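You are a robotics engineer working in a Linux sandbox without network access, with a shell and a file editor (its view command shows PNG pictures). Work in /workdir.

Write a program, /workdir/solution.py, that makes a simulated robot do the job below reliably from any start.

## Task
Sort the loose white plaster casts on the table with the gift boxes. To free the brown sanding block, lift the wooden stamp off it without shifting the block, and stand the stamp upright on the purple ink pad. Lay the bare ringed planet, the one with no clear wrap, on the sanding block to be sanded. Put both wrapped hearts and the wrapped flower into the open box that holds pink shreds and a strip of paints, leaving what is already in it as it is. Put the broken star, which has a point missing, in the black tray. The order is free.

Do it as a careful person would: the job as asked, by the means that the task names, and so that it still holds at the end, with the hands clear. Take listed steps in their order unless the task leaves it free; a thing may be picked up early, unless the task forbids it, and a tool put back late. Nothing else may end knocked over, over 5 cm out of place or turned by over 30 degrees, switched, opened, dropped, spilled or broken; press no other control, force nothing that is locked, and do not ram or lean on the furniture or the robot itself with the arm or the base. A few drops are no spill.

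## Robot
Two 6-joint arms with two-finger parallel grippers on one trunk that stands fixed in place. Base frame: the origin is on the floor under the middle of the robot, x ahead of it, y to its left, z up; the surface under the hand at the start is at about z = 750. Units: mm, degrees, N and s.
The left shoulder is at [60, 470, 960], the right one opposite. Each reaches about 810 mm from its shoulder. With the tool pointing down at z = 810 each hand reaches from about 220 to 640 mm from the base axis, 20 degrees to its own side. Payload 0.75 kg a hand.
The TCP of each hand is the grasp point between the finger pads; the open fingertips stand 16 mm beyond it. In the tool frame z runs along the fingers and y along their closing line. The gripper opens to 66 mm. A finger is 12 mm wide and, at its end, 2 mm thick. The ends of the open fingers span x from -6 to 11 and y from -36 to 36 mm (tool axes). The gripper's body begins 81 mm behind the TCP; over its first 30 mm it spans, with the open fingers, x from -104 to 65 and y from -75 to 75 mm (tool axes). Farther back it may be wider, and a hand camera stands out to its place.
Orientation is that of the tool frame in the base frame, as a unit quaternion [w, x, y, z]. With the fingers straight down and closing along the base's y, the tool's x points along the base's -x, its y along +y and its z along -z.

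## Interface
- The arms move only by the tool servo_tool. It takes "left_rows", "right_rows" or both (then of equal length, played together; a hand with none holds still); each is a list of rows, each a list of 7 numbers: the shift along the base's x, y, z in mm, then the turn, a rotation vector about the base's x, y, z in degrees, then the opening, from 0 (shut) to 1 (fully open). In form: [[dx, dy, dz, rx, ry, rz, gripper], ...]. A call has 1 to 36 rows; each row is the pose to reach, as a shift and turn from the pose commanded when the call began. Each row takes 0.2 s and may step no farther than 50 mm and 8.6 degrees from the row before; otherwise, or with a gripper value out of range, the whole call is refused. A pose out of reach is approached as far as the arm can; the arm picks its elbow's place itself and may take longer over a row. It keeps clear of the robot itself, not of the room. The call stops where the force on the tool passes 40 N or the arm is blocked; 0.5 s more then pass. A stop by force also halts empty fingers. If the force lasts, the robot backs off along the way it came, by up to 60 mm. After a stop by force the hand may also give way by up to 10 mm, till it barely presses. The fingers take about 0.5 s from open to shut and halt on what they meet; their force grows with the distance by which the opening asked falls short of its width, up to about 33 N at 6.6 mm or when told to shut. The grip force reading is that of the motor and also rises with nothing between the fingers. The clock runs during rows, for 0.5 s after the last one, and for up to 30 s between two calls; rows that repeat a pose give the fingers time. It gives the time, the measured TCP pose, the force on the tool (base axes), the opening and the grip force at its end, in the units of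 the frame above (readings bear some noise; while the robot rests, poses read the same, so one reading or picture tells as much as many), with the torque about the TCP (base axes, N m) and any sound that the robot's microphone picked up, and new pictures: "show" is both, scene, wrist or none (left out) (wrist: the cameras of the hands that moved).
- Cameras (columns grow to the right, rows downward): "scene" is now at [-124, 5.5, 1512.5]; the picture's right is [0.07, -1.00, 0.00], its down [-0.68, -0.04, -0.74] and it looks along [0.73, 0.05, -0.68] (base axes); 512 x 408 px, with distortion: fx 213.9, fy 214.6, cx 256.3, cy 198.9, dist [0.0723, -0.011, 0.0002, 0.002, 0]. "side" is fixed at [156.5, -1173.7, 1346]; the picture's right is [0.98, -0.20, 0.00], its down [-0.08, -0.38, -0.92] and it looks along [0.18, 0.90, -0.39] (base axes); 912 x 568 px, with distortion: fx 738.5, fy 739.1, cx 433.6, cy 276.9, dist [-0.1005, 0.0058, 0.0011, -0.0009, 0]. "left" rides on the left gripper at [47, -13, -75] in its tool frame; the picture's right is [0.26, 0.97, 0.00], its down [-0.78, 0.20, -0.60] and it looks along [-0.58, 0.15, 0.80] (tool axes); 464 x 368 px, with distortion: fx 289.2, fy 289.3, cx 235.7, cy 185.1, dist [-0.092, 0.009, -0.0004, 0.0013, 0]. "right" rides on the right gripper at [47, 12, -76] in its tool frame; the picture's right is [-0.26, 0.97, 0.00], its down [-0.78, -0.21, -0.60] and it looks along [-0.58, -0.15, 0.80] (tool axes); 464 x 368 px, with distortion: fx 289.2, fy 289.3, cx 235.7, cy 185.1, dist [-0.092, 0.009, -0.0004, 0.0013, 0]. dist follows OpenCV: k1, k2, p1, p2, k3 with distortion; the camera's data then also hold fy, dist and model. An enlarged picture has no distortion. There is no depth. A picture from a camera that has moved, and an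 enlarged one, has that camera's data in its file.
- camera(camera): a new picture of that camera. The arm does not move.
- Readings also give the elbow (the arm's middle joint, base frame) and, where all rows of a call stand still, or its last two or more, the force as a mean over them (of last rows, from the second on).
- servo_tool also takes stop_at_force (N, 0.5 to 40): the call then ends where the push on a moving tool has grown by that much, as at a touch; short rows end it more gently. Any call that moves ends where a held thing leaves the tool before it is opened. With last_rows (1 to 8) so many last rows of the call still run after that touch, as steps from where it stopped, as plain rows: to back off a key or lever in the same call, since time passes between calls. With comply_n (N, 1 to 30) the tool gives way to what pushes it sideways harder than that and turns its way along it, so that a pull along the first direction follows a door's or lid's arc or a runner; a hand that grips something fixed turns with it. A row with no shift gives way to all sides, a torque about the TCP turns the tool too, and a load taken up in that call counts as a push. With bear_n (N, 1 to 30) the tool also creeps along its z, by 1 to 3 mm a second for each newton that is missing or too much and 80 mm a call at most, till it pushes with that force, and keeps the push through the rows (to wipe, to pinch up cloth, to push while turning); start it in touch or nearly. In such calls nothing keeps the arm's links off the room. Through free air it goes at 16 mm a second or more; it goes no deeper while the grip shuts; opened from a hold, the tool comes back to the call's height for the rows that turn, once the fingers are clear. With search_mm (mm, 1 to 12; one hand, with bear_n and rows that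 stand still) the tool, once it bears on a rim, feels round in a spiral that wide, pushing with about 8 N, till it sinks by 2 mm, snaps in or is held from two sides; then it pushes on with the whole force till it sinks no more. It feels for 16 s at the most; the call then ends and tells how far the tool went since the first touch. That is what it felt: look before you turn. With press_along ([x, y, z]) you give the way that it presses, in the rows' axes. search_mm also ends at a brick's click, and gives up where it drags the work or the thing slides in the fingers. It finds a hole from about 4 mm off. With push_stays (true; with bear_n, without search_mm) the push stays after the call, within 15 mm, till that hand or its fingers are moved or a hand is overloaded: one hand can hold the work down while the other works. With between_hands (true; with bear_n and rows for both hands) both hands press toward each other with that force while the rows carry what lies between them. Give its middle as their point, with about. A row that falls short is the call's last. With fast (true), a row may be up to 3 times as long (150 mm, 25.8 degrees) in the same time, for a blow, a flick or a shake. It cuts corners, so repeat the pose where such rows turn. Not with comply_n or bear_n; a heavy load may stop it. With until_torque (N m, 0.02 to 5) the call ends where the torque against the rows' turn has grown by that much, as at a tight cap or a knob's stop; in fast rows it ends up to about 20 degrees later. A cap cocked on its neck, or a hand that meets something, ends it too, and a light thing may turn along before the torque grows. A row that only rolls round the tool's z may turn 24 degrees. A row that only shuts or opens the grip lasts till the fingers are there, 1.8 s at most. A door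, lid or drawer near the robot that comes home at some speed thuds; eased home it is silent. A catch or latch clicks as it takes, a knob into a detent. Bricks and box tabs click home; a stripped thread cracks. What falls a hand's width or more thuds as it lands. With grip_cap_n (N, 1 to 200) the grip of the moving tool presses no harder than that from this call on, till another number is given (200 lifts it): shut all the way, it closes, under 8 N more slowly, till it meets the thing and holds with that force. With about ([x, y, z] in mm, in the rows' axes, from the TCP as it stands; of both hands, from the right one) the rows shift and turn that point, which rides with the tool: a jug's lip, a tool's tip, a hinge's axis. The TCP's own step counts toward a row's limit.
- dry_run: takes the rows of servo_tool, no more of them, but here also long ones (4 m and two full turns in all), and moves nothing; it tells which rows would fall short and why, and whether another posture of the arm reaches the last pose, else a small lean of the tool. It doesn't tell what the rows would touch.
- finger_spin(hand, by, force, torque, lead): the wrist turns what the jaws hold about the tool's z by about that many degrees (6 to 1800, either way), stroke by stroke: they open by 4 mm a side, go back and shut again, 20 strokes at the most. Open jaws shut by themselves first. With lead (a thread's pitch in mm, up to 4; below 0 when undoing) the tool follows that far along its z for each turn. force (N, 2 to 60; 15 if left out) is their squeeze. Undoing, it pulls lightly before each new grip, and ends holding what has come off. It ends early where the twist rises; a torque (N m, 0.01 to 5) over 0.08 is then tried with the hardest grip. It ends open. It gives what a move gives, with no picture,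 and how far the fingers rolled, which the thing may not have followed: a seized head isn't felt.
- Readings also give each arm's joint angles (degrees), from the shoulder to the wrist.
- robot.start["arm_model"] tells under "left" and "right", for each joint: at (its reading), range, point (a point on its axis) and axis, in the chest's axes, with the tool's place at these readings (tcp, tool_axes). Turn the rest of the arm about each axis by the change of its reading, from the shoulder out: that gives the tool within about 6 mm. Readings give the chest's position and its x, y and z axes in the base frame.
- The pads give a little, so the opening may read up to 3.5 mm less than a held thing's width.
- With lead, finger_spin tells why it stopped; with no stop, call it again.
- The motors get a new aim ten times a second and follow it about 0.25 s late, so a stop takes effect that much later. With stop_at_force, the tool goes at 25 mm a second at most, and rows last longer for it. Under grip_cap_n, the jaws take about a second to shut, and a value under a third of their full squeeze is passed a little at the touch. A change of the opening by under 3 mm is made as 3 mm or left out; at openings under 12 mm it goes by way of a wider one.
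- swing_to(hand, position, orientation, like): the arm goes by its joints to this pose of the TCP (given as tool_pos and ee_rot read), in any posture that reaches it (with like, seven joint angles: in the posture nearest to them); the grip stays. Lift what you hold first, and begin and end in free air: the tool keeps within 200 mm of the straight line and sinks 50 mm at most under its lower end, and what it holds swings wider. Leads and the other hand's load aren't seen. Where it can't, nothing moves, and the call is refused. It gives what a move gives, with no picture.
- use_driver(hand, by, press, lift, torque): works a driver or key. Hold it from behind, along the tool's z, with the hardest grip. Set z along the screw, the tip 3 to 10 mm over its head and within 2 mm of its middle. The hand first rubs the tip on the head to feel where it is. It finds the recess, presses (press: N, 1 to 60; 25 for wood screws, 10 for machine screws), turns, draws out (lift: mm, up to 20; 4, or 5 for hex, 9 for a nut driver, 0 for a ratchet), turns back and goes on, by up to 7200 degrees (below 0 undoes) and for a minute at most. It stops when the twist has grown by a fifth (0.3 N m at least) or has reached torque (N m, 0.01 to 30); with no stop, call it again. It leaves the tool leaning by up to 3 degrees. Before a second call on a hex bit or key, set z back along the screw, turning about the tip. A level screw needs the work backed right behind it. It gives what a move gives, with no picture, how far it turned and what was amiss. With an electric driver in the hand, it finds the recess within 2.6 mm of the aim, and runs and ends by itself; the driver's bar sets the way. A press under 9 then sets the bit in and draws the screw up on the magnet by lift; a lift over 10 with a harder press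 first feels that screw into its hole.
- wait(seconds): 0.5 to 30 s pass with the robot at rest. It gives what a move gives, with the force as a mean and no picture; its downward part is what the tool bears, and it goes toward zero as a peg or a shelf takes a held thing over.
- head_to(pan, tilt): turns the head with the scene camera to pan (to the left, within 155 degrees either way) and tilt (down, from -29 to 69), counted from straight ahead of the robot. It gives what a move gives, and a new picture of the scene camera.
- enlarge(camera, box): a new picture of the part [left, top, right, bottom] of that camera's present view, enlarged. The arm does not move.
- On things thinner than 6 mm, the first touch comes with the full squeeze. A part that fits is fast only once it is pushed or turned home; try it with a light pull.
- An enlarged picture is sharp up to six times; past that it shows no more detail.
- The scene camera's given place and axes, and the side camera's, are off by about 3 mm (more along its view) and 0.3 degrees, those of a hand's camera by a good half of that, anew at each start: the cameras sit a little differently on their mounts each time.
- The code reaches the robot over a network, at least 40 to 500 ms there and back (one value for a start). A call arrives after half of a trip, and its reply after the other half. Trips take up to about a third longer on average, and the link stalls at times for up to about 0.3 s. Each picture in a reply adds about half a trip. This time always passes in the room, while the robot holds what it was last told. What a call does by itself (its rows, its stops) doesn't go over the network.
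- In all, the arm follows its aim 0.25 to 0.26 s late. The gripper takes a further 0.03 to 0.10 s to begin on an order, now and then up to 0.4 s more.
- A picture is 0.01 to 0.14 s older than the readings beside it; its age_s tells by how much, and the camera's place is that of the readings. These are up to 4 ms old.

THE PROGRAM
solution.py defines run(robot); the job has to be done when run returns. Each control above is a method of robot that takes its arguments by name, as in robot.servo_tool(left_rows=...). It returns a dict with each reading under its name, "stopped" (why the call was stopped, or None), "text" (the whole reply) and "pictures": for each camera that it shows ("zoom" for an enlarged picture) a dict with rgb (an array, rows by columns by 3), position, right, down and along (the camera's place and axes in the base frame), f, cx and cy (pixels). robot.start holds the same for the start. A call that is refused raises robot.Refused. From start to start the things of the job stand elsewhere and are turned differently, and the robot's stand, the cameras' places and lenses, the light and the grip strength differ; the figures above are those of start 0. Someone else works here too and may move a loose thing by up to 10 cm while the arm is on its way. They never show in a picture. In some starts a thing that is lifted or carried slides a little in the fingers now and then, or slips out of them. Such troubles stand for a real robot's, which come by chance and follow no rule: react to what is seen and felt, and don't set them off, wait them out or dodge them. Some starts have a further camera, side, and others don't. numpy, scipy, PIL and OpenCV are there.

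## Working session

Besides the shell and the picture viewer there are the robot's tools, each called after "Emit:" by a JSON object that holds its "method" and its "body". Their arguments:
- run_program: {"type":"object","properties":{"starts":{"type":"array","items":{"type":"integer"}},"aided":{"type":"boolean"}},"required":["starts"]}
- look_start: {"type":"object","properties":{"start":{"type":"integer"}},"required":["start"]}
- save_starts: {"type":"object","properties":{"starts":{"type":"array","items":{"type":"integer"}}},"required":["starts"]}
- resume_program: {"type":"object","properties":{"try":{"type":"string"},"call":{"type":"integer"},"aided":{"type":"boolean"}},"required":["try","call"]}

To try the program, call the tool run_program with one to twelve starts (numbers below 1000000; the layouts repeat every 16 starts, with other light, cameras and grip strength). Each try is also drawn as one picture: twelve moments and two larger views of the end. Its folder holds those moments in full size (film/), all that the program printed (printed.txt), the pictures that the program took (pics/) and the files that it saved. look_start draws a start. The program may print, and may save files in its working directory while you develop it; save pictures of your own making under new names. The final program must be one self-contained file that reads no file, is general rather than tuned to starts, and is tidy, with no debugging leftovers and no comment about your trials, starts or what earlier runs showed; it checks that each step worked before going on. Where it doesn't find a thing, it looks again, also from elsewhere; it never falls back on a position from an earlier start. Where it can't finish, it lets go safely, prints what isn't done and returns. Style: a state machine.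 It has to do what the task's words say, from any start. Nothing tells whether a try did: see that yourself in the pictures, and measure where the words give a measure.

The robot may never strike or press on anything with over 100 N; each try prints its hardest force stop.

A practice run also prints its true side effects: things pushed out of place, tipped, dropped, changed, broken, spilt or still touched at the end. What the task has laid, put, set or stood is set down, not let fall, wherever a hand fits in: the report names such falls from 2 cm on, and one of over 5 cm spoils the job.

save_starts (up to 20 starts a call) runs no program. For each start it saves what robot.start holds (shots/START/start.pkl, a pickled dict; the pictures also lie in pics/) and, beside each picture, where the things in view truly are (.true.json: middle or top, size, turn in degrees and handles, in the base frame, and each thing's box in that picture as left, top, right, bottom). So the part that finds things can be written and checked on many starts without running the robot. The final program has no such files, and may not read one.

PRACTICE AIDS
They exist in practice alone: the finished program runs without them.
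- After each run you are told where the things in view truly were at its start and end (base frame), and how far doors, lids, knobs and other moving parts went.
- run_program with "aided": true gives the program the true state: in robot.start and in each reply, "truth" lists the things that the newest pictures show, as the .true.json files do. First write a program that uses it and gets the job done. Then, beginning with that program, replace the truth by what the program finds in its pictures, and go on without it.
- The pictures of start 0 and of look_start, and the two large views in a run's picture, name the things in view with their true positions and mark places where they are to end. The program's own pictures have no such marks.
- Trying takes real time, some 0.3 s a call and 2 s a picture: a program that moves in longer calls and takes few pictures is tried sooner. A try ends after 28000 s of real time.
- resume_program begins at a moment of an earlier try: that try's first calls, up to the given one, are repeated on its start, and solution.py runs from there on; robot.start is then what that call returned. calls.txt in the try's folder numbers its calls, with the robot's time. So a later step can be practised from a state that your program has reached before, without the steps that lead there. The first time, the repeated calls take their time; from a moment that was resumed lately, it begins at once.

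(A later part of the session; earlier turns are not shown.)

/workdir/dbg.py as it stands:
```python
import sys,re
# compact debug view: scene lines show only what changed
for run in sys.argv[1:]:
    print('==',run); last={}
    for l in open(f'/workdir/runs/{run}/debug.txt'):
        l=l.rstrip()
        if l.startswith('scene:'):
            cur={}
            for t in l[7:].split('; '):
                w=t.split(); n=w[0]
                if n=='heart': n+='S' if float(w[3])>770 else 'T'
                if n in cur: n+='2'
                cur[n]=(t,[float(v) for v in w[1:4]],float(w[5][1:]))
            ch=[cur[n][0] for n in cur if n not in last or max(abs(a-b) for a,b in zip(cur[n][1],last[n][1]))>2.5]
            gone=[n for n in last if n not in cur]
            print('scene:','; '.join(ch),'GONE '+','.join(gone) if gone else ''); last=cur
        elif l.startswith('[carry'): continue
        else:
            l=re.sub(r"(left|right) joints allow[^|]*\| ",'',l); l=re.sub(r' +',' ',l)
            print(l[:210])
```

```bash
cd /workdir && python3 dbg.py 018_start103 018_start106 018_start107 | grep -v " cal " | cut -c1-220
```

```text
== 018_start103
scene: box 376 77 750 y1 s0.85; block 408 -269 750 y-90 s0.81; pad 403 -177 750 y0 s0.71; sponge 407 -91 750 y90 s0.78; tray 521 -420 750 y89 s0.94; stamp 405 -269 781 y90 s0.61; flower 406 307 750 y0 s0.70; heart 411 -9
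[choose call 36 t 68]
MOVE heart: right y-140 l-16 q5=35 room9 turn-80 up34 bk40 slot -63.0 cost41 to [362. 13.5 790. ]
 look heart shift [ 2. -0.5] turn -3 score 0.78 pics 6 call 40
 down miss [-1.5 -0.7 0.9 0.2 0.3 -0.1] gap 65.9 f 5
 shut miss [ 0.8 0.4 0.9 0.3 -0.2 -0.2] gap 55.0 f 3
 carried miss [-0.3 -1.1 -0.6 0.3 0.1 -0.1] gap 55.0 f -1
 look open box shift [4.7 0.4] turn 0 score 1.00 pics 6 call 45
 feel 15.7/4 14.8/5 14.3/6 14.1/7 13.4/10 13.0/10 12.7/11 12.3/11 touch
 set miss [ 1.9 0.5 2.3 0.8 -0.4 0.3] gap 55.0 f 11
 eased miss [ 4.4 5.7 14.4 1.5 -0.7 0.1] gap 55.0 f -5
scene:  GONE heartS
 gains {-63.0: 0.2, 63.0: -0.02, 0.0: -0.04}
[choose call 63 t 118]
MOVE stamp: right y60 l4 q5=49 room11 turn-90 up16 bk0 slot None cost5 to [ 403.2 -176.9 764.5]
 look stamp shift [ 2. -3.5] turn -4 score 0.62 pics 7 call 66
 down miss [-1. 0.4 -0.1 0.1 0. -0.2] gap 60.8 f 6
 shut miss [-1.6 0.5 -1.8 0. -0. -0.4] gap 25.9 f 4
 carried miss [-1.3 -1.1 0.4 0.2 0. 0.2] gap 25.6 f -0
 look ink pad shift [ 4. -1.] turn -2 score 0.80 pics 7 call 71
 feel 16.7/6 15.3/5 12.2/6 10.5/5 8.9/5 8.1/8 7.6/10 7.3/13 touch
 set miss [ 1.4 0.5 -2.7 0.4 -0.4 0.1] gap 25.6 f 13
 eased miss [ 1.8 0.6 -2.9 0.6 -0.5 0.2] gap 25.6 f 11
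scene: block 405 -271 750 y-90 s0.90; stamp 404 -177 764 y1 s0.70 
[choose call 89 t 161]
MOVE broken star: right y-87 l0 q5=33 room33 turn50 up34 bk0 slot None cost5 to [ 521.3 -419.9 754. ]
 look broken star shift [ 1. -1.5] turn 0 score 0.76 pics 8 call 92
 feel 13.2/6 11.8/6 9.7/5 7.3/7 6.2/12 touch
 down miss [-0.7 0.5 -2.8 0.1 -0.3 0.5] gap 62.4 f 12
 shut miss [-2. 0.1 2.2 0. 0.2 0.2] gap 41.3 f -3
 carried miss [-1.1 0.5 0.4 -0.4 0.1 -0.1] gap 41.3 f 2
 look black tray shift [ 1. -0.5] turn 1 score 0.94 pics 9 call 103
 feel 18.2/6 16.2/5 13.3/6 12.4/6 11.8/10 11.7/12 touch
 set miss [ 0.5 -0.5 1.7 0.1 -0.5 -0. ] gap 41.3 f 12
 eased miss [-0.6 -0.7 4.6 -0.2 -0.2 -0.2] gap 41.3 f -10
scene: star 521 -418 754 y140 s0.73 
[choose call 121 t 208]
MOVE PRE planet: right y-85 l-20 q5=37 room4 turn0 PUSH slot None cost21 to [ 408. -383. 750.]
 look planet shift [0.5 0.5] turn 1 score 0.73 pics 10 call 124
 fork miss [ 0.2 -0.1 3.8 0.2 -0. 0. ] gap 65.9 f 6
 pushed miss [-0.3 -0.2 3.1 -0.1 -0.2 0.1] gap 54.1 f -10
scene: planet 407 -379 750 y5 s0.81 
[choose call 137 t 238]
MOVE planet: right y171 l20 q5=62 room7 turn-90 up16 bk0 slot None cost8 to [ 404.6 -270.5 781. ]
 look planet shift [ 3. -2.] turn -1 score 0.91 pics 11 call 140
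 feel 13.0/6 11.5/5 8.9/6 8.6/12 touch
 down miss [ 0.3 2. -0.4 0.1 -0.1 -0.2] gap 62.1 f 12
 shut miss [-1. 2.4 1. 0.2 0.3 -0.2] gap 43.8 f -2
 carried miss [ 1.9 -1.4 -0.2 0.1 -0. -0. ] gap 43.8 f 3
 look sanding block shift [0. 2.5] turn -2 score 0.49 pics 11 call 150
 feel 16.9/7 14.7/6 12.9/7 11.1/6 10.7/8 10.5/11 touch
 set miss [ 1.2 1.9 0.5 0.6 -0.2 0.2] gap 43.8 f 11
 eased miss [ 0. 2.2 1.8 0.9 -0.1 0.2] gap 43.8 f -10
scene: planet 402 -267 781 y-84 s0.77 
[choose call 167 t 290]
MOVE PRE flower: left y-60 l36 q5=26 room17 turn0 up16 bk0 slot None cost24 to [390.9 352.5 750. ]
 look flower shift [-1. 3.] turn 7 score 0.65 pics 4 call 170
 feel 10.8/7 9.5/8 9.5/17 touch
 down miss [ 1. 0.2 0.5 0.3 -0.5 -0.4] gap 65.9 f 17
 shut miss [ 2.4 0.2 0.9 0.4 -0.4 -0.8] gap 53.8 f -4
 carried miss [-0.1 0.4 -1.3 0. 0.1 -0.1] gap 53.8 f -12
 feel 16.8/6 14.0/7 13.1/7 11.0/9 10.9/8 10.3/15 touch
 set miss [ 2.2 -0.4 0.3 0.1 -0.6 -0.1] gap 53.8 f 15
 eased miss [ 0.9 -1.6 2.8 0. -0.4 -0.3] gap 53.8 f -13
scene: flower 391 349 750 y-2 s0.77; heart 415 234 750 y41 s0.59 
[choose call 194 t 336]
MOVE flower: left y58 l20 q5=37 room23 turn-40 up24 bk0 slot 63.0 cost17 to [359.8 136.5 790. ]
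 look flower shift [1. 0.5] turn -2 score 0.63 pics 5 call 197
 feel 12.0/7 9.4/6 8.8/12 touch
 down miss [-0.1 0.1 -0.2 0. -0. -0.1] gap 65.6 f 12
 shut miss [-1.4 0.9 0.4 0.2 0.3 0.2] gap 53.8 f -2
 carried miss [-0.8 -0.3 1.3 0. -0.3 0.1] gap 53.8 f 2
 look open box shift [-3.1 0.4] turn 0 score 1.00 pics 5 call 206
 feel 19.3/7 17.7/8 15.1/6 13.4/8 12.4/9 10.9/8 10.5/10 9.6/13 touch
 set miss [ 2. -2.5 -0.4 -0.5 -0.9 -0.6] gap 53.1 f 13
 eased miss [ 3. -3.4 2. -0.3 -0.9 -0.6] gap 53.1 f -10
scene: heart 411 237 750 y-90 s0.62 GONE flower
 gains {63.0: 0.29, 0.0: 0.0}
[choose call 224 t 387]
MOVE PRE heart: left y-44 l40 q5=21 room22 turn0 up16 bk0 slot None cost31 to [390.9 326.5 750. ]
 look heart shift [0.5 1.5] turn 2 score 0.62 pics 6 call 228
 feel 12.7/7 9.3/8 9.1/12 touch
 down miss [ 0.1 0.3 0.1 0.5 0.1 -0.1] gap 65.9 f 12
 shut miss [ 0.2 -0.1 2. 0.5 0.2 0. ] gap 51.5 f -2
 !! call 235 time_s: 418.9 | stopped in row 11 (left hand): the held thing left the tool; the commanded pose is now the measured one stopped in row 11 (left hand): the held thing left the tool; the commanded po
TROUBLE the left arm was stopped: stopped in row 11 (left hand): the held thing left the tool; the commanded pose is now the measured one call 235
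[recover call 235 t 419]
scene: heart 407 280 750 y-124 s0.63 
[choose call 243 t 430]
MOVE heart: left y3 l28 q5=18 room7 turn20 up24 bk24 slot 0.0 cost37 to [360.9 76.5 790. ]
 look heart shift [-1. 1.] turn -3 score 0.58 pics 7 call 246
 feel 12.9/8 11.8/7 9.7/8 8.7/12 8.8/21 touch
 down miss [ 2.1 -1.3 -0.2 -0.9 -0.6 1.2] gap 65.9 f 21
 shut miss [ 4.7 -3.7 2.6 -1.3 -0.8 1.4] gap 55.0 f 0
 carried miss [-0.9 0.1 -0.5 -0.1 0.2 0.1] gap 55.0 f 2
 look open box shift [1.7 0.4] turn 0 score 1.00 pics 7 call 256
 feel 18.3/6 16.9/6 16.7/9 15.8/10 14.6/11 touch
 set miss [ 2.3 0.1 4.6 -0.1 -0.5 0. ] gap 55.0 f 11
 eased miss [ 2.1 1.3 6.5 0.3 -0.1 -0.1] gap 55.0 f -10
scene:  GONE heartT
 gains {0.0: 0.55}
[choose call 273 t 480]
[finish call 273 t 480]
== 018_start106
scene: box 384 178 750 y1 s0.91; block 416 -170 750 y90 s0.82; pad 412 -77 750 y0 s0.84; sponge 416 9 750 y90 s0.78; tray 563 -342 750 y69 s0.83; stamp 414 -169 781 y89 s0.65; star 402 -478 750 y0 s0.83; flower 409 548 7
[choose call 36 t 67]
MOVE heart: right y50 l28 q5=28 room10 turn0 up24 bk12 slot -63.0 cost40 to [370.4 114.9 790. ]
 look heart shift [ 1.5 -0.5] turn -6 score 0.69 pics 5 call 39
 down miss [ 1. 0.6 1.8 0.1 -0.2 -0.3] gap 65.9 f 6
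 shut miss [ 3. 2.5 2.7 0.4 -0.5 0.1] gap 54.6 f 5
 carried miss [-0.5 -0.4 0.5 -0.2 -0.2 -0. ] gap 54.6 f 1
 look open box shift [0. 0.] turn 0 score 1.00 pics 5 call 44
 feel 15.6/4 15.4/5 14.7/5 14.4/7 14.3/8 13.6/9 12.4/9 11.7/10 10.7/10 10.0/10 9.9/10 10.1/11 touch
 set miss [ 2.6 4.1 0.1 1.2 -0.6 0.4] gap 54.6 f 11
 eased miss [ 1.8 3.2 1.7 0.8 -0.4 0.5] gap 54.6 f -9
scene:  GONE heartS
 gains {-63.0: 0.48, 63.0: -0.0, 0.0: -0.04}
[choose call 68 t 112]
MOVE stamp: right y-46 l8 q5=60 room10 turn90 up16 bk0 slot None cost6 to [411.6 -77. 764.5]
 look stamp shift [ 2.5 -2. ] turn 3 score 0.55 pics 6 call 71
 down miss [-0.1 0.5 0.5 -0.1 -0.2 0.2] gap 60.5 f 6
 shut miss [ 0.6 -1.3 -1.6 -0.1 -0.2 -0.1] gap 25.3 f 8
 carried miss [-0.3 0.1 -0.4 0.2 -0. -0. ] gap 25.1 f -0
 look ink pad shift [-1. 0.5] turn 2 score 0.98 pics 6 call 76
 feel 17.8/5 15.3/5 13.8/5 11.5/4 9.2/6 9.0/8 8.4/9 8.0/9 7.5/10 7.8/13 touch
 set miss [ 0. 3. -2.2 0.6 -0.7 0.4] gap 25.1 f 13
 eased miss [ 0.3 3.5 -2.2 0.7 -0.8 0.4] gap 25.1 f 8
scene: stamp 407 -76 764 y-5 s0.71 
[choose call 96 t 159]
MOVE broken star: right y0 l0 q5=34 room60 turn0 up34 bk0 slot None cost5 to [ 563. -341.9 754. ]
 look broken star shift [ 1. -1.] turn -1 score 0.91 pics 7 call 99
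 feel 16.7/17 16.5/20 touch
 down miss [ 2.9 -0.5 7.5 -0.2 -0.8 -0.2] gap 63.0 f 20
TROUBLE the fingers didn't get down round the broken star call 102
[recover call 102 t 174]
scene: star 427 -534 750 y-10 s0.84 
[choose call 109 t 179]
MOVE broken star: right y-10 l0 q5=38 room60 turn0 up34 bk0 slot None cost5 to [ 563. -341.9 754. ]
 look broken star shift [ 1.5 -1. ] turn -1 score 0.92 pics 8 call 112
 feel 12.7/5 10.1/6 8.6/6 6.4/6 6.3/9 6.2/16 touch
 down miss [ 1.4 -0.6 -2.8 0.1 -0.1 -0.3] gap 63.0 f 16
 shut miss [ 1. -0.7 1.8 -0. -0.1 -0.3] gap 41.6 f -2
 carried miss [-0.8 1.7 0.5 0.2 0.1 -0.4] gap 41.4 f 2
 look black tray shift [ 1. -1.5] turn -1 score 0.89 pics 9 call 123
 feel 15.6/5 14.6/5 12.2/5 11.7/6 11.7/9 11.5/10 11.4/12 touch
 set miss [ 2.3 -1.7 1.4 0.2 -0.5 0. ] gap 41.4 f 12
 eased miss [ 1.6 -1.6 3.7 -0.1 -0.5 0.2] gap 41.4 f -9
scene: star 563 -345 754 y-10 s0.77 
[choose call 141 t 225]
MOVE PRE planet: right y-88 l-20 q5=35 room5 turn0 PUSH slot None cost22 to [ 414.8 -282.9 750. ]
 look planet shift [0.5 1. ] turn 3 score 0.74 pics 10 call 144
 fork miss [ 0. -0.1 3.6 0.3 -0.1 0. ] gap 65.9 f 8
 pushed miss [-1. 0.9 3.5 0.2 0. 0. ] gap 54.1 f -8
scene: planet 417 -280 750 y1 s0.84 
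[choose call 157 t 255]
MOVE planet: right y167 l16 q5=59 room9 turn-90 up16 bk0 slot None cost7 to [ 415.3 -170. 781. ]
 look planet shift [ 3. -1.] turn -2 score 0.92 pics 11 call 160
 feel 11.6/4 10.3/6 9.0/10 8.9/14 touch
 down miss [-1.3 0.4 -0.1 -0.1 0.1 -0. ] gap 62.1 f 14
 shut miss [-2.8 0.1 1.8 -0.2 0.4 0. ] gap 43.8 f -1
 carried miss [-0.1 0.2 -0.1 -0. 0. 0.2] gap 43.8 f 2
 look sanding block shift [ 0. -0.5] turn 1 score 0.54 pics 12 call 170
 feel 17.2/6 14.5/6 11.7/6 11.6/8 11.7/10 11.5/11 touch
 set miss [ 1.3 0.9 1.5 0.8 -0.3 0.1] gap 43.8 f 11
 eased miss [ 1.4 1.5 3.5 1.1 -0.3 0. ] gap 43.8 f -10
scene: planet 417 -169 781 y-89 s0.71 
[choose call 186 t 304]
MOVE flower: left y-127 l-16 q5=21 room9 turn-40 up24 bk0 slot 63.0 cost26 to [365.7 235.6 790. ]
 look flower shift [0. 2.5] turn 0 score 0.66 pics 5 call 189
 feel 13.3/7 11.3/8 9.7/7 9.5/11 9.6/18 touch
 down miss [ 2.7 1.3 0.6 0.4 -0.8 0.6] gap 65.9 f 18
 shut miss [ 2.6 2.9 1.9 0.3 -0.9 1.1] gap 52.8 f -4
 carried miss [-1. 1.4 0.1 -0.1 0.3 0.1] gap 52.6 f 1
 look open box shift [2.8 4.8] turn 0 score 1.00 pics 5 call 200
 feel 17.5/5 16.0/6 13.3/5 11.8/6 11.3/9 10.9/12 touch
 set miss [ 2.6 -0.1 0.9 -0.4 -0.7 0.3] gap 52.6 f 12
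 eased miss [ 1.9 0.2 2.8 -0.4 -0.5 0.1] gap 52.6 f -9
scene:  GONE flower
 gains {63.0: 0.54, 0.0: 0.01}
[choose call 216 t 357]
MOVE heart: left y53 l24 q5=27 room13 turn-30 up24 bk24 slot 0.0 cost31 to [367.2 175.6 790. ]
 look heart shift [0.5 0. ] turn -3 score 0.63 pics 6 call 219
 feel 12.6/8 10.6/7 9.0/6 8.9/12 touch
 down miss [ 1.5 0.1 -0.1 -0.1 -0.3 0.2] gap 65.9 f 12
 shut miss [0.5 1.3 1.2 0.1 0. 0.4] gap 51.5 f -0
 carried miss [-0.5 1.6 0.2 0.4 0.1 0.1] gap 49.9 f 2
 look open box shift [-2.9 3.4] turn 0 score 1.00 pics 6 call 229
 feel 17.4/5 15.2/5 14.2/6 13.4/8 13.2/11 13.0/12 touch
 set miss [ 0.2 -2.3 3. -0.4 -0.4 -0.5] gap 49.8 f 12
 eased miss [ 0.2 -1.8 4.5 -0.1 -0.4 -0.5] gap 49.8 f -11
scene:  GONE heartT
 gains {0.0: 0.6}
[choose call 245 t 407]
[finish call 245 t 407]
== 018_start107
scene: box 333 128 750 y2 s0.91; block 367 -221 750 y-89 s0.87; pad 362 -128 750 y0 s0.95; sponge 365 -41 750 y-89 s0.78; tray 484 -373 750 y-90 s0.62; stamp 366 -220 781 y-85 s0.56; heart 328 310 750 y-56 s0.77; flower 
[choose call 36 t 67]
MOVE heart: right y-132 l-24 q5=24 room9 turn-70 up34 bk24 slot -63.0 cost42 to [319.6 67.1 790. ]
 look heart shift [1.5 0.5] turn -4 score 0.74 pics 6 call 40
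 down miss [-0.2 1.1 1.7 -0.1 -0.1 -0.1] gap 66.0 f 8
 shut miss [ 0.4 2.1 2.1 0.2 -0. 0.1] gap 54.5 f 6
 carried miss [-1. -0.1 -0.5 0.1 0.1 -0.1] gap 54.5 f -1
 look open box shift [ 3.2 -3.2] turn 0 score 1.00 pics 6 call 46
 !! call 47 time_s: 96.8 | stops so far: 1, the hardest at 40 N | stopped in row 4 (right hand): the force on the tool passed its limit at 40 N (the readings are from after the stop); the commanded pose is now 
TROUBLE the right arm was stopped: stopped in row 4 (right hand): the force on the tool passed its limit at 40 N (the readings are from after the stop); the commanded pose is now the measured one call 47
[recover call 47 t 97]
 carried miss [ 1.5 4.9 14.6 1.2 1.3 -0.1] gap 54.5 f -0
 feel 33.5/6 32.2/6 29.1/6 27.3/5 25.3/6 23.2/7 21.2/5 19.3/6 16.8/5 15.0/6 13.3/6 11.7/8 11.0/9 10.6/9 10.1/9 9.6/10 8.6/12 touch
 set miss [ 1.3 8.3 -1.4 2.2 0.4 0. ] gap 54.5 f 12
 eased miss [-1.6 11.1 11.9 2.6 2.1 0.2] gap 54.5 f -9
scene: sponge 360 -34 750 y90 s0.77; heart 366 -30 782 y-94 s0.62 
[choose call 76 t 141]
MOVE heart: right y-147 l-24 q5=29 room10 turn-50 up34 bk40 slot -63.0 cost45 to [319.6 67.1 790. ]
 look heart shift [-0.5 -1. ] turn 4 score 0.69 pics 7 call 80
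 down miss [-1.2 0.2 0.7 0.1 0.2 -0.1] gap 66.0 f 6
 shut miss [-0.5 1.1 1. 0.3 0.3 0.2] gap 50.6 f 4
 carried miss [-1.2 -0.8 -0.7 0.3 0.3 0. ] gap 50.6 f -0
 look open box shift [ 1.6 -3.3] turn 0 score 1.00 pics 7 call 85
 feel 18.1/4 16.6/6 14.1/6 13.4/7 13.2/8 12.7/9 12.5/10 12.3/11 12.1/13 touch
 set miss [ 1.6 2.2 2.1 1.5 -0.8 -0. ] gap 50.1 f 13
 eased miss [ 2. 2.7 6.9 1.9 -0.8 0.1] gap 50.1 f -6
scene:  GONE heartS
 gains {-63.0: 0.62, 63.0: 0.04, 0.0: -0.02}
[choose call 104 t 194]
MOVE stamp: right y-40 l8 q5=51 room11 turn80 up16 bk0 slot None cost5 to [ 361.4 -128.2 764.5]
 look stamp shift [ 2. -3.5] turn 0 score 0.49 pics 8 call 107
 down miss [-0.3 0.8 -0.5 -0.2 -0.3 0.2] gap 61.2 f 6
 shut miss [-0. -0.9 -2.3 -0.2 -0.1 0.3] gap 24.6 f 4
 carried miss [-1.8 -0.1 -0.6 -0.3 0.2 0.3] gap 24.6 f 2
 look ink pad shift [-2.5 -1. ] turn 2 score 0.93 pics 8 call 112
 feel 16.0/6 14.4/6 12.7/6 10.0/6 7.7/5 7.2/7 7.0/10 6.8/10 6.3/12 touch
 set miss [ 1.1 1.7 -3.7 0.5 -0.6 -0.3] gap 24.6 f 12
 eased miss [ 1.5 2.2 -3.8 0.7 -0.8 -0.3] gap 24.6 f 10
scene: stamp 355 -129 764 y-9 s0.68 
[choose call 131 t 238]
MOVE broken star: right y-86 l0 q5=39 room31 turn50 up34 bk0 slot None cost5 to [ 484. -373.3 754. ]
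 look broken star shift [ 1. -1.5] turn 1 score 0.68 pics 9 call 134
 feel 11.9/6 10.1/6 9.7/11 9.6/15 touch
 down miss [ 0.3 -0.5 0.6 0.1 -0.5 -0.1] gap 62.8 f 15
 shut miss [ 0.1 -0.9 0.6 0. -0.4 -0.1] gap 41.6 f -2
 carried miss [-0.9 0. -0.1 -0.2 0.2 0.1] gap 41.6 f 2
 look black tray shift [1. 0.5] turn 0 score 0.88 pics 10 call 143
 feel 17.0/5 14.8/6 11.5/4 10.8/7 10.4/10 10.3/10 10.2/14 touch
 set miss [ 0.7 0.8 0.2 -0. -0.5 -0.2] gap 41.6 f 14
 eased miss [-0.5 0.8 2.5 -0. -0.3 -0.2] gap 41.6 f -10
scene: star 484 -370 754 y142 s0.76 
[choose call 161 t 282]
MOVE PRE planet: right y-85 l-20 q5=31 room4 turn0 PUSH slot None cost21 to [ 368.5 -336. 750. ]
 look planet shift [0. 0.5] turn 2 score 0.74 pics 11 call 164
 fork miss [ 0.3 1. 3.1 -0.1 0. 0. ] gap 65.5 f 6
 pushed miss [ 0.6 0.6 2.6 0.1 -0.1 -0. ] gap 53.6 f -9
scene: planet 371 -332 750 y4 s0.85 
[choose call 177 t 311]
MOVE planet: right y-10 l-32 q5=72 room9 turn-80 up16 bk0 slot None cost8 to [ 365.3 -223.4 781. ]
 look planet shift [ 1.5 -0.5] turn 0 score 0.96 pics 12 call 180
 feel 13.2/5 11.3/4 8.7/4 7.5/10 7.5/13 touch
 down miss [ 0.2 0.3 -1.5 0.2 -0.2 0.1] gap 61.9 f 13
 shut miss [-0.4 0.9 1.1 0.3 0.1 0.1] gap 43.9 f -3
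 carried miss [ 0.6 0.4 0.7 0. -0.1 -0. ] gap 43.9 f -9
 look sanding block shift [ 3.5 -2. ] turn 0 score 0.65 pics 12 call 190
 feel 17.2/5 15.4/6 13.6/6 12.2/6 12.0/8 11.3/12 touch
 set miss [ 1.1 0.3 1.3 0.1 -0.6 -0.1] gap 44.2 f 12
 eased miss [ 0.7 0.7 4.4 0.2 -0.4 0. ] gap 44.2 f -11
scene: planet 366 -224 781 y-77 s0.79 
[choose call 206 t 356]
MOVE flower: left y-83 l-8 q5=32 room9 turn-70 up24 bk12 slot 63.0 cost17 to [315.5 187. 790. ]
 look flower shift [1. 2.] turn 6 score 0.77 pics 4 call 209
 feel 12.3/6 9.6/6 7.6/6 7.3/10 7.2/20 touch
 down miss [ 0.4 0.4 -1.8 0. 0.1 0.2] gap 65.5 f 20
 shut miss [-1.6 1.1 0.7 0.2 0.5 0. ] gap 53.1 f -2
 carried miss [-0.2 -0.8 -0.3 0.5 0. 0.2] gap 53.1 f 0
 look open box shift [0.5 4.8] turn 0 score 1.00 pics 4 call 220
 feel 16.7/6 14.7/5 12.4/4 10.5/4 10.0/9 9.8/11 9.6/13 touch
 set miss [ 1.3 -0.8 -0.4 -0.2 -0.7 -0.2] gap 53.1 f 13
 eased miss [ 1.6 0.3 2. 0. -0.7 -0.1] gap 53.1 f -9
scene:  GONE flower
 gains {63.0: 0.56, 0.0: -0.0}
[choose call 237 t 412]
MOVE heart: left y-102 l8 q5=29 room8 turn110 up24 bk24 slot 0.0 cost20 to [317.6 127.1 790. ]
 look heart shift [1.5 2. ] turn 1 score 0.84 pics 5 call 240
 feel 12.6/6 10.5/10 10.5/12 touch
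 down miss [-0.6 0. 1.5 0.2 -0.1 -0.3] gap 66.0 f 12
 shut miss [-0.4 -0. 2.6 0.5 -0.2 -0. ] gap 54.5 f -2
 carried miss [-0.9 0.5 -0.3 0. 0.6 0.3] gap 54.5 f 1
 look open box shift [0. 0.] turn 0 score 1.00 pics 5 call 249
 feel 17.7/7 16.4/7 16.2/9 15.9/10 15.7/14 touch
 set miss [ 1.5 -2.3 5.7 -0.8 -0.4 -0. ] gap 54.5 f 14
 eased miss [ 0.2 -3.4 8.6 -1. -0.1 -0.1] gap 54.5 f -6
scene:  GONE heartT
 gains {0.0: 0.58}
[choose call 264 t 461]
[finish call 264 t 461]
```

```bash
cd /workdir && cat src/h_job.py
```

```text
# --------------------------------------------------------------------------
# The job
# --------------------------------------------------------------------------

ERRANDS = ((STAMP, PAD), (STAR, TRAY), (PLANET, BLOCK), (FLOWER, BOX), (HEART, BOX))
WANTED = {HEART: 2, FLOWER: 1, STAR: 1, PLANET: 1, STAMP: 1, BLOCK: 1, PAD: 1, TRAY: 1}
PARKED = {side: Pose(np.array([290.0, y, 1080.0]), hand_axes(0)) for side, y in (("left", 520.0), ("right", -520.0))}
# Where each hand looks to learn its errors: x and y from the box, z, yaw and lean.
LOOKOUTS = {"left": ((4, 240, 940, 0, -5), (-21, 240, 900, -50, 10), (-12, 240, 890, 70, 5), (-20, 90, 950, 100, 0),
                     (-20, 50, 960, -90, 10)),
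            "right": ((4, -520, 940, 0, -5), (-21, -520, 900, 50, 10), (-12, -520, 890, -70, 5), (-15, -220, 950, -80, 0),
                      (-15, -160, 930, -90, -15))}
MOST_TROUBLES = 14
MOST_SEARCHES = 3
MOST_PREPARATIONS = 5
HEAD_PANS = (0, 12, -12, 0)
SEEN = 0.4


def is_placed(thing, target):
    return target.kind is not BOX and thing.pose.at[2] > TABLE_Z and target.covers(thing.pose.at, 16)


def is_near(thing, other, mm, degrees):
    return (thing.kind is other.kind and np.linalg.norm(thing.pose.at - other.pose.at) < mm
            and abs(wrap(thing.pose.yaw - other.pose.yaw, thing.kind.period)) < degrees)


class Job:
    """A state machine: each state is a method that returns the next one."""

    def __init__(self, robot):
        self.robot = robot
        self.arms = [Arm(robot, side) for side in SHOULDERS]
        self.scene = self.table = self.move = None
        self.held_gap = None    # the fingers' gap round the thing in the hand
        self.doubted = []       # things that a hand's camera failed to confirm
        self.phantoms = []      # doubted things in whose place the fingers found nothing
        self.delivered = None   # the kind that last left the hand for the box, and its slot unless it slipped out
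        self.boxed = {}         # what has been put into each slot of the box
        self.prepared = []      # the kinds that were moved only to make room
        self.troubles = self.searches = 0

    def run(self):
        state = self.begin
        while state:
            debug_state(state)  # DEBUG
            try:
                state = state()
            except (Trouble, self.robot.Refused, ValueError, cv2.error) as trouble:
                debug_trouble(trouble)  # DEBUG
                print(f"Trouble in '{state.__name__}': {trouble}")
                self.troubles += 1
                state = self.recover if self.troubles < MOST_TROUBLES + 4 else self.finish

    # ---- What is known ----

    def wanted(self):
        """How many things of each kind there should be outside the box."""
        return {kind: count - list(self.boxed.values()).count(kind) for kind, count in WANTED.items()}

    def missing(self):
        return [kind for kind, count in self.wanted().items() if len(self.scene.all(kind)) < count]

    def read(self, view):
        return read_scene(Chart.of(view, *WORK_AREA, TABLE_Z + 10), self.scene, self.wanted(), self.phantoms)

    def errands(self):
        """The things that aren't where they belong, each with its target; the highest first."""
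        targets = ((kind, self.scene.one(target)) for kind, target in ERRANDS)
        return sorted(((thing, target) for kind, target in targets if target for thing in self.scene.all(kind)
                       if not is_placed(thing, target)), key=lambda errand: -errand[0].pose.at[2])

    def free_slots(self):
        return [slot for slot in BOX_SLOTS if slot not in self.boxed]

    def count_delivery(self, before):
        """Counts the delivered cast as boxed if it no longer shows outside and a slot has become whiter."""
        (kind, aimed_at), self.delivered = self.delivered, None
        gains = {slot: self.scene.whiteness[slot] - before.whiteness[slot] + 0.08 * (slot == aimed_at)
                 for slot in self.free_slots()}
        note("  gains", {k: round(float(v), 2) for k, v in gains.items()})  # DEBUG
        if kind in self.missing() and max(gains.values()) > 0.15:
            self.boxed[max(gains, key=gains.get)] = kind

    def is_doubted(self, thing):
        return any(is_near(thing, other, 4, 10) for other in self.doubted)

    def holds(self):
        return self.held_gap is not None and self.move.arm.gap > 0.6 * self.held_gap

    def confirm(self, thing, hidden_by):
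        """The thing as the moving hand's camera finds it. If it seems moved, the head must look again first."""
        view, z = self.move.arm.look(self.table), thing.kind.slices[len(thing.kind.slices) // 2][0, 2]
        chart = Chart.of(view, thing.pose.at[:2] - 130, thing.pose.at[:2] + 130, thing.pose.at[2] + z)
        finder = Finder(chart, least_shown=0.7 if thing.kind.grips else 0.25)
        finder.hide(hidden_by)
        found = finder.refit_box(thing) if thing.kind is BOX else finder.fit(thing, 14, 16)
        debug_look(self, finder, thing, found)  # DEBUG
        if not (found.score >= SEEN and is_near(found, thing, 13, 12) or self.is_doubted(thing)):
            self.doubted.append(thing)
            raise Trouble(f"the {thing.kind.name} isn't where it was")
        return found if found.score >= SEEN else thing

    def park(self, arm):
        if np.linalg.norm(arm.pose.at - PARKED[arm.side].at) > 40:
            arm.run(route(arm, PARKED[arm.side], self.scene))

    # ---- States: getting to know the table ----

    def begin(self):
        for arm in self.arms:
            x, y, _ = 0.15 * SHOULDERS[arm.side] + 0.85 * arm.pose.at
            above = Pose(np.array([x, y, PARKED[arm.side].at[2]]), hand_axes(0))
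            corners = arm.joints_for([above, PARKED[arm.side]])
            arm.run(joint_path(arm.side, [arm.joints, *corners[np.isfinite(corners[:, 0])]], 28))
        self.robot.head_to(pan=HEAD_PANS[self.troubles], tilt=HEAD_TILT)
        return self.survey

    def survey(self):
        areas, before = [WORK_AREA], self.scene
        if before:
            middle = before.one(BOX).pose.at[:2]
            areas.insert(0, (middle + [-70, -790], middle + [260, 440]))
        for area in areas:
            view = survey(self.robot, *area)
            scene = self.read(view)
            if scene is None:
                raise Trouble("the open box isn't in sight")
            self.scene, self.table = scene, TableMap(view, scene)
            debug_scene(self, view)  # DEBUG
            if self.delivered:
                self.count_delivery(before)
            if not self.missing():
                break
        return self.choose if self.searches or any(arm.calibration.gains for arm in self.arms) else self.calibrate

    def calibrate(self):
        x, y, _ = self.scene.one(BOX).pose.at
        for arm in self.arms:
            for ahead, across, z, yaw, lean in LOOKOUTS[arm.side]:
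                pose = Pose(np.array([max(x + ahead, 280), y + across, z]), hand_axes(yaw, lean))
                path = route_or_none(arm, pose, self.scene)
                if path is not None:
                    arm.run(path)
                    arm.look(self.table)
                    debug_cal(arm, across)  # DEBUG
            self.park(arm)
        return self.choose

    def search(self):
        """Looks along the table with the hands' cameras for what the head camera doesn't show."""
        self.searches += 1
        x, y, _ = self.scene.one(BOX).pose.at
        for arm, stops in zip(self.arms, ((y + 330, y + 180), (y - 650, y - 500, y - 350, y - 200))):
            for across in stops:
                pose = Pose(np.array([max(x - 20, 280), across, 990.0]), hand_axes(0, -18))
                if self.missing() and np.isfinite(arm.joints_for([pose])).all():
                    arm.run(route(arm, pose, self.scene))
                    seen = self.read(arm.look(self.table))
                    self.scene.things += [thing for thing in seen.things if thing.kind in self.missing() and all(
                        np.linalg.norm(thing.pose.at - other.pose.at) > 25 for other in self.scene.things)]
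                    debug_scene(self, None)  # DEBUG
            self.park(arm)
        return self.choose

    def choose(self):
        if self.troubles >= MOST_TROUBLES:
            return self.finish
        stamp = self.scene.one(STAMP)
        for thing, target in self.errands():
            if target.kind is BLOCK and (stamp is None or target.covers(stamp.pose.at)):
                continue
            may_prepare = thing.kind in CASTS and self.prepared.count(thing.kind) < MOST_PREPARATIONS
            for move in plan_errand(self.arms, thing, target, self.scene, self.free_slots(), may_prepare):
                if route_or_none(move.arm, move.grasp @ hover(), self.scene) is not None:
                    self.move = move
                    self.prepared += [] if move.target else [thing.kind]
                    debug_move(self)  # DEBUG
                    return self.approach
        return self.search if self.missing() and self.searches < MOST_SEARCHES else self.finish

    # ---- States: moving one thing ----

    def approach(self):
        arm = self.move.arm
        arm.set_fingers(self.move.grip.opening)
        arm.run(route(arm, self.move.grasp @ hover(), self.scene))
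        return self.aim

    def aim(self):
        thing = self.move.thing
        found = self.confirm(thing, self.scene.screens(thing.pose.at[2]))
        if not self.move.way:   # a fork stays square to the neighbour
            found = replace(found, pose=Pose(found.pose.at, thing.pose.axes))
        self.scene, self.move = self.scene.replaced(thing, found), replace(self.move, thing=found)
        return self.descend if self.move.way else self.push

    def descend(self):
        """A cast is held only near its foot, so the fingertips go down to what it lies on."""
        move, arm = self.move, self.move.arm
        feels = move.thing.kind in CASTS and not self.scene.is_soft(move.thing.pose.at)
        arm.run(arm.line(move.grasp @ hover(0.4)))
        arm.run(arm.line(move.grasp.shifted(3.5 * feels * UP), mm=5), free=False)
        touched = feels and arm.feel_down(move.grasp.at[2] - 9)
        debug_at(arm, move.grasp, "down")  # DEBUG
        short = (arm.pose.at - move.grasp.at)[2]
        if short > 7:
            raise Trouble(f"the fingers didn't get down round the {move.thing.kind.name}")
        if touched:
            arm.calibration.low += short
            arm.ease_up(0.8)
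        return self.grip

    def push(self):
        """Lowers the parted fingers straight down between the thing and its neighbour, and draws it away."""
        move, arm = self.move, self.move.arm
        arm.run(arm.line(move.grasp.shifted(38 * UP)))
        arm.run(arm.line(move.grasp.shifted(3 * UP), mm=4), free=False)
        debug_at(arm, move.grasp, "fork")  # DEBUG
        if (arm.pose.at - move.grasp.at)[2] > 9:
            raise Trouble(f"the fingers didn't get down behind the {move.thing.kind.name}")
        end = move.goal.pose.shifted(3 * UP) @ move.hold
        arm.run(arm.line(arm.pose.shifted(7 * unit(end.at - arm.pose.at))), free=False)
        arm.set_fingers(move.grip.width)
        arm.run(arm.line(end, mm=4), free=False)
        debug_at(arm, move.goal.pose @ move.hold, "pushed")  # DEBUG
        return self.release

    def grip(self):
        move, arm = self.move, self.move.arm
        arm.set_fingers(0)
        debug_at(arm, move.grasp, "shut")  # DEBUG
        if arm.gap < 3 and self.is_doubted(move.thing):
            self.phantoms.append(move.thing)
        if not 0.75 * move.grip.width < arm.gap < move.grip.width + 6:
            raise Trouble(f"the fingers missed the {move.thing.kind.name}")
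        self.held_gap = arm.gap
        return self.carry

    def carry(self):
        move, arm = self.move, self.move.arm
        now = arm.pose @ move.hold.inverse()
        lifted = now.shifted(UP * (move.way[0].at[2] - now.at[2]))
        arm.run(arm.line(*[pose @ move.hold for pose in [lifted, *move.way[1:]]], mm=12), free=False)
        debug_at(arm, move.way[-1] @ move.hold, "carried")  # DEBUG
        if not self.holds():
            raise Trouble(f"the {move.thing.kind.name} has slipped")
        return self.check_target if move.target else self.set_down

    def check_target(self):
        move = self.move
        found = self.confirm(move.target, [replace(move.thing, pose=move.arm.pose @ move.hold.inverse())])
        shift = (found.pose.at - move.target.pose.at) * ramp(found.score, 0.5, 0.75)
        self.move = replace(move, goal=replace(move.goal, pose=move.goal.pose.shifted(shift)))
        return self.set_down

    def set_down(self):
        move, arm = self.move, self.move.arm
        end = move.goal.pose @ move.hold
        arm.run(arm.line(end.shifted(UP * (arm.pose.at - end.at)[2]), end.shifted(7 * UP), mm=4), free=False)
        arm.feel_down(end.at[2] - 10)
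        debug_at(arm, end, "set", "wrist")  # DEBUG
        if move.target and (arm.pose.at - end.at)[2] > 14:
            raise Trouble(f"the {move.thing.kind.name} doesn't get down to its place")
        if not self.holds():
            raise Trouble(f"the {move.thing.kind.name} has slipped")
        arm.ease_up(2.0 if move.thing.kind in CASTS else 0.0)   # or the parting fingertips would drag the support along
        debug_at(arm, end, "eased")  # DEBUG
        return self.release

    def release(self):
        move, arm = self.move, self.move.arm
        arm.set_fingers(release_opening(move, self.scene))
        self.held_gap = None
        if move.goal.slot is not None:
            self.delivered = move.thing.kind, move.goal.slot
        self.scene = self.scene.replaced(move.thing, replace(move.thing, pose=move.goal.pose))
        return self.withdraw

    def withdraw(self):
        arm, self.move = self.move.arm, None
        if arm.pose.at[2] < TABLE_Z + 150:
            raised = arm.pose.shifted(14 * UP)
            arm.run(arm.line(raised, raised @ Pose(np.array([0.0, 0.0, -36.0]), np.eye(3))))
        return self.clear

    def clear(self):
        for arm in self.arms:
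            self.park(arm)
        return self.survey

    # ---- States: when something has gone wrong, and the end ----

    def recover(self):
        """Ends the move under way without letting anything fall."""
        move = self.move
        if self.scene is None:
            return self.begin if self.troubles < len(HEAD_PANS) else self.finish
        if move is None:
            return self.clear
        now = move.arm.pose @ move.hold.inverse()
        if self.holds():
            if move.target is None:
                return self.let_go
            way = carry_way(move, now, move.thing.pose, self.scene)[1] or move.way[::-1]
            self.move = replace(move, target=None, goal=Goal(move.thing.pose), way=way)
            return self.carry
        if self.held_gap and move.goal.slot is not None and self.scene.one(BOX).covers(now.at, -40):
            self.delivered = move.thing.kind, None
        elif move.arm.opening < move.grip.opening:
            move.arm.set_fingers(move.grip.opening)
        self.held_gap = None
        return self.withdraw

    def let_go(self):
        """Lowers the held thing where it is, until it rests."""
        move, arm = self.move, self.move.arm
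        now = arm.pose @ move.hold.inverse()
        self.move = replace(move, goal=Goal(now.shifted(UP * (self.scene.floor(now.at) - now.at[2]))))
        with contextlib.suppress(Trouble):
            arm.run(arm.line(self.move.goal.pose.shifted(3 * UP) @ move.hold, mm=3), free=False)
        return self.release

    def finish(self):
        if self.scene is None:
            print("Not done: the open box wasn't found, so nothing was moved.")
            return None
        for kind in self.missing():
            print(f"Not done: a {kind.name} wasn't found.")
        for thing, target in self.errands():
            print(f"Not done: the {thing.kind.name} isn't at the {target.kind.name}.")
        print("finish: boxed", {slot: kind.name for slot, kind in self.boxed.items()}, "troubles", self.troubles)  # DEBUG
        return None


def run(robot):
    robot = Logged(robot)  # DEBUG
    Job(robot).run()
```

```bash
cd /workdir && ls runs/018_start107 runs/018_start107/film runs/018_start107/pics | head -80; sed -n 40,52p runs/018_start107/calls.txt | cut -c1-400; grep -n "call 47" -A3 runs/018_start107/debug.txt | cut -c1-1200; cat pf.py
```

```text
runs/018_start107:
calls.txt
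d01_scene.jpg
d02_look.jpg
d03_look.jpg
d05_scene.jpg
d06_look.jpg
d07_look.jpg
d09_scene.jpg
d10_look.jpg
d11_look.jpg
d13_scene.jpg
d14_look.jpg
d15_look.jpg
d17_scene.jpg
d18_look.jpg
d20_scene.jpg
d21_look.jpg
d22_look.jpg
d24_scene.jpg
d25_look.jpg
d26_look.jpg
d28_scene.jpg
d29_look.jpg
d30_look.jpg
d32_scene.jpg
debug.txt
film
film.png
log.pkl
pics
printed.txt
solution.py
survey00.pkl
survey04.pkl
survey08.pkl
survey12.pkl
survey16.pkl
survey19.pkl
survey23.pkl
survey27.pkl
survey31.pkl

runs/018_start107/film:
00_0s.png
01_20s.png
02_56s.png
03_85s.png
04_117s.png
05_141s.png
06_194s.png
07_238s.png
08_282s.png
09_346s.png
10_412s.png
11_462s.png

runs/018_start107/pics:
000_left.json
000_left.png
000_right.json
000_right.png
000_scene.json
000_scene.png
000_side.json
000_side.png
004_scene.json
004_scene.png
005_scene.json
005_scene.png
006_zoom.json
006_zoom.png
007_zoom.json
007_zoom.png
008_zoom.json
008_zoom.png
009_zoom.json
009_zoom.png
010_zoom.json
010_zoom.png
40 80.5 s camera
41 82.7 s servo_tool
42 84.8 s servo_tool
43 86.2 s servo_tool
44 94.0 s servo_tool
45 95.2 s servo_tool
46 95.3 s camera
47 96.8 s servo_tool
48 104.8 s servo_tool
49 110.0 s servo_tool
50 111.0 s servo_tool
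51 112.0 s servo_tool
52 113.0 s servo_tool
20:  !! call 47 time_s: 96.8 | right joints allow a turn about the tool's z of: [250.0, -90.0] | stops so far: 1, the hardest at 40 N | stopped in row 4 (right hand): the force on the tool passed its limit at 40 N (the readings are from after the stop); the commanded pose is now the measured one stopped in row 4 (right hand): the force on the tool passed its limit at 40 N (the readings are from after the stop); the commanded pose is now the measured one
21:TROUBLE the right arm was stopped: stopped in row 4 (right hand): the force on the tool passed its limit at 40 N (the readings are from after the stop); the commanded pose is now the measured one call 47 
22:[recover call 47 t 97]
23:[carry call 47 t 97]
24-  carried miss [ 1.5  4.9 14.6  1.2  1.3 -0.1] gap 54.5 f -0
25-  feel 33.5/6 32.2/6 29.1/6 27.3/5 25.3/6 23.2/7 21.2/5 19.3/6 16.8/5 15.0/6 13.3/6 11.7/8 11.0/9 10.6/9 10.1/9 9.6/10 8.6/12 touch
26-  set miss [ 1.3  8.3 -1.4  2.2  0.4  0. ] gap 54.5 f 12
from dev import *
def picfile(run,call):
    """file of the wrist picture taken in this call"""
    L=log(run); cams=[(c,o['camera']) for c,n,o,r in L if n=='camera' and o['camera']!='scene']
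    fs=[f for f in sorted(glob.glob(f'runs/{run}/pics/*.png')) if f.endswith(('left.png','right.png')) and '/000_' not in f]
    return dict(zip([c for c,_ in cams],fs))[call]
if __name__=='__main__':
    print(*[picfile(sys.argv[1],int(c)) for c in sys.argv[2:]])
```

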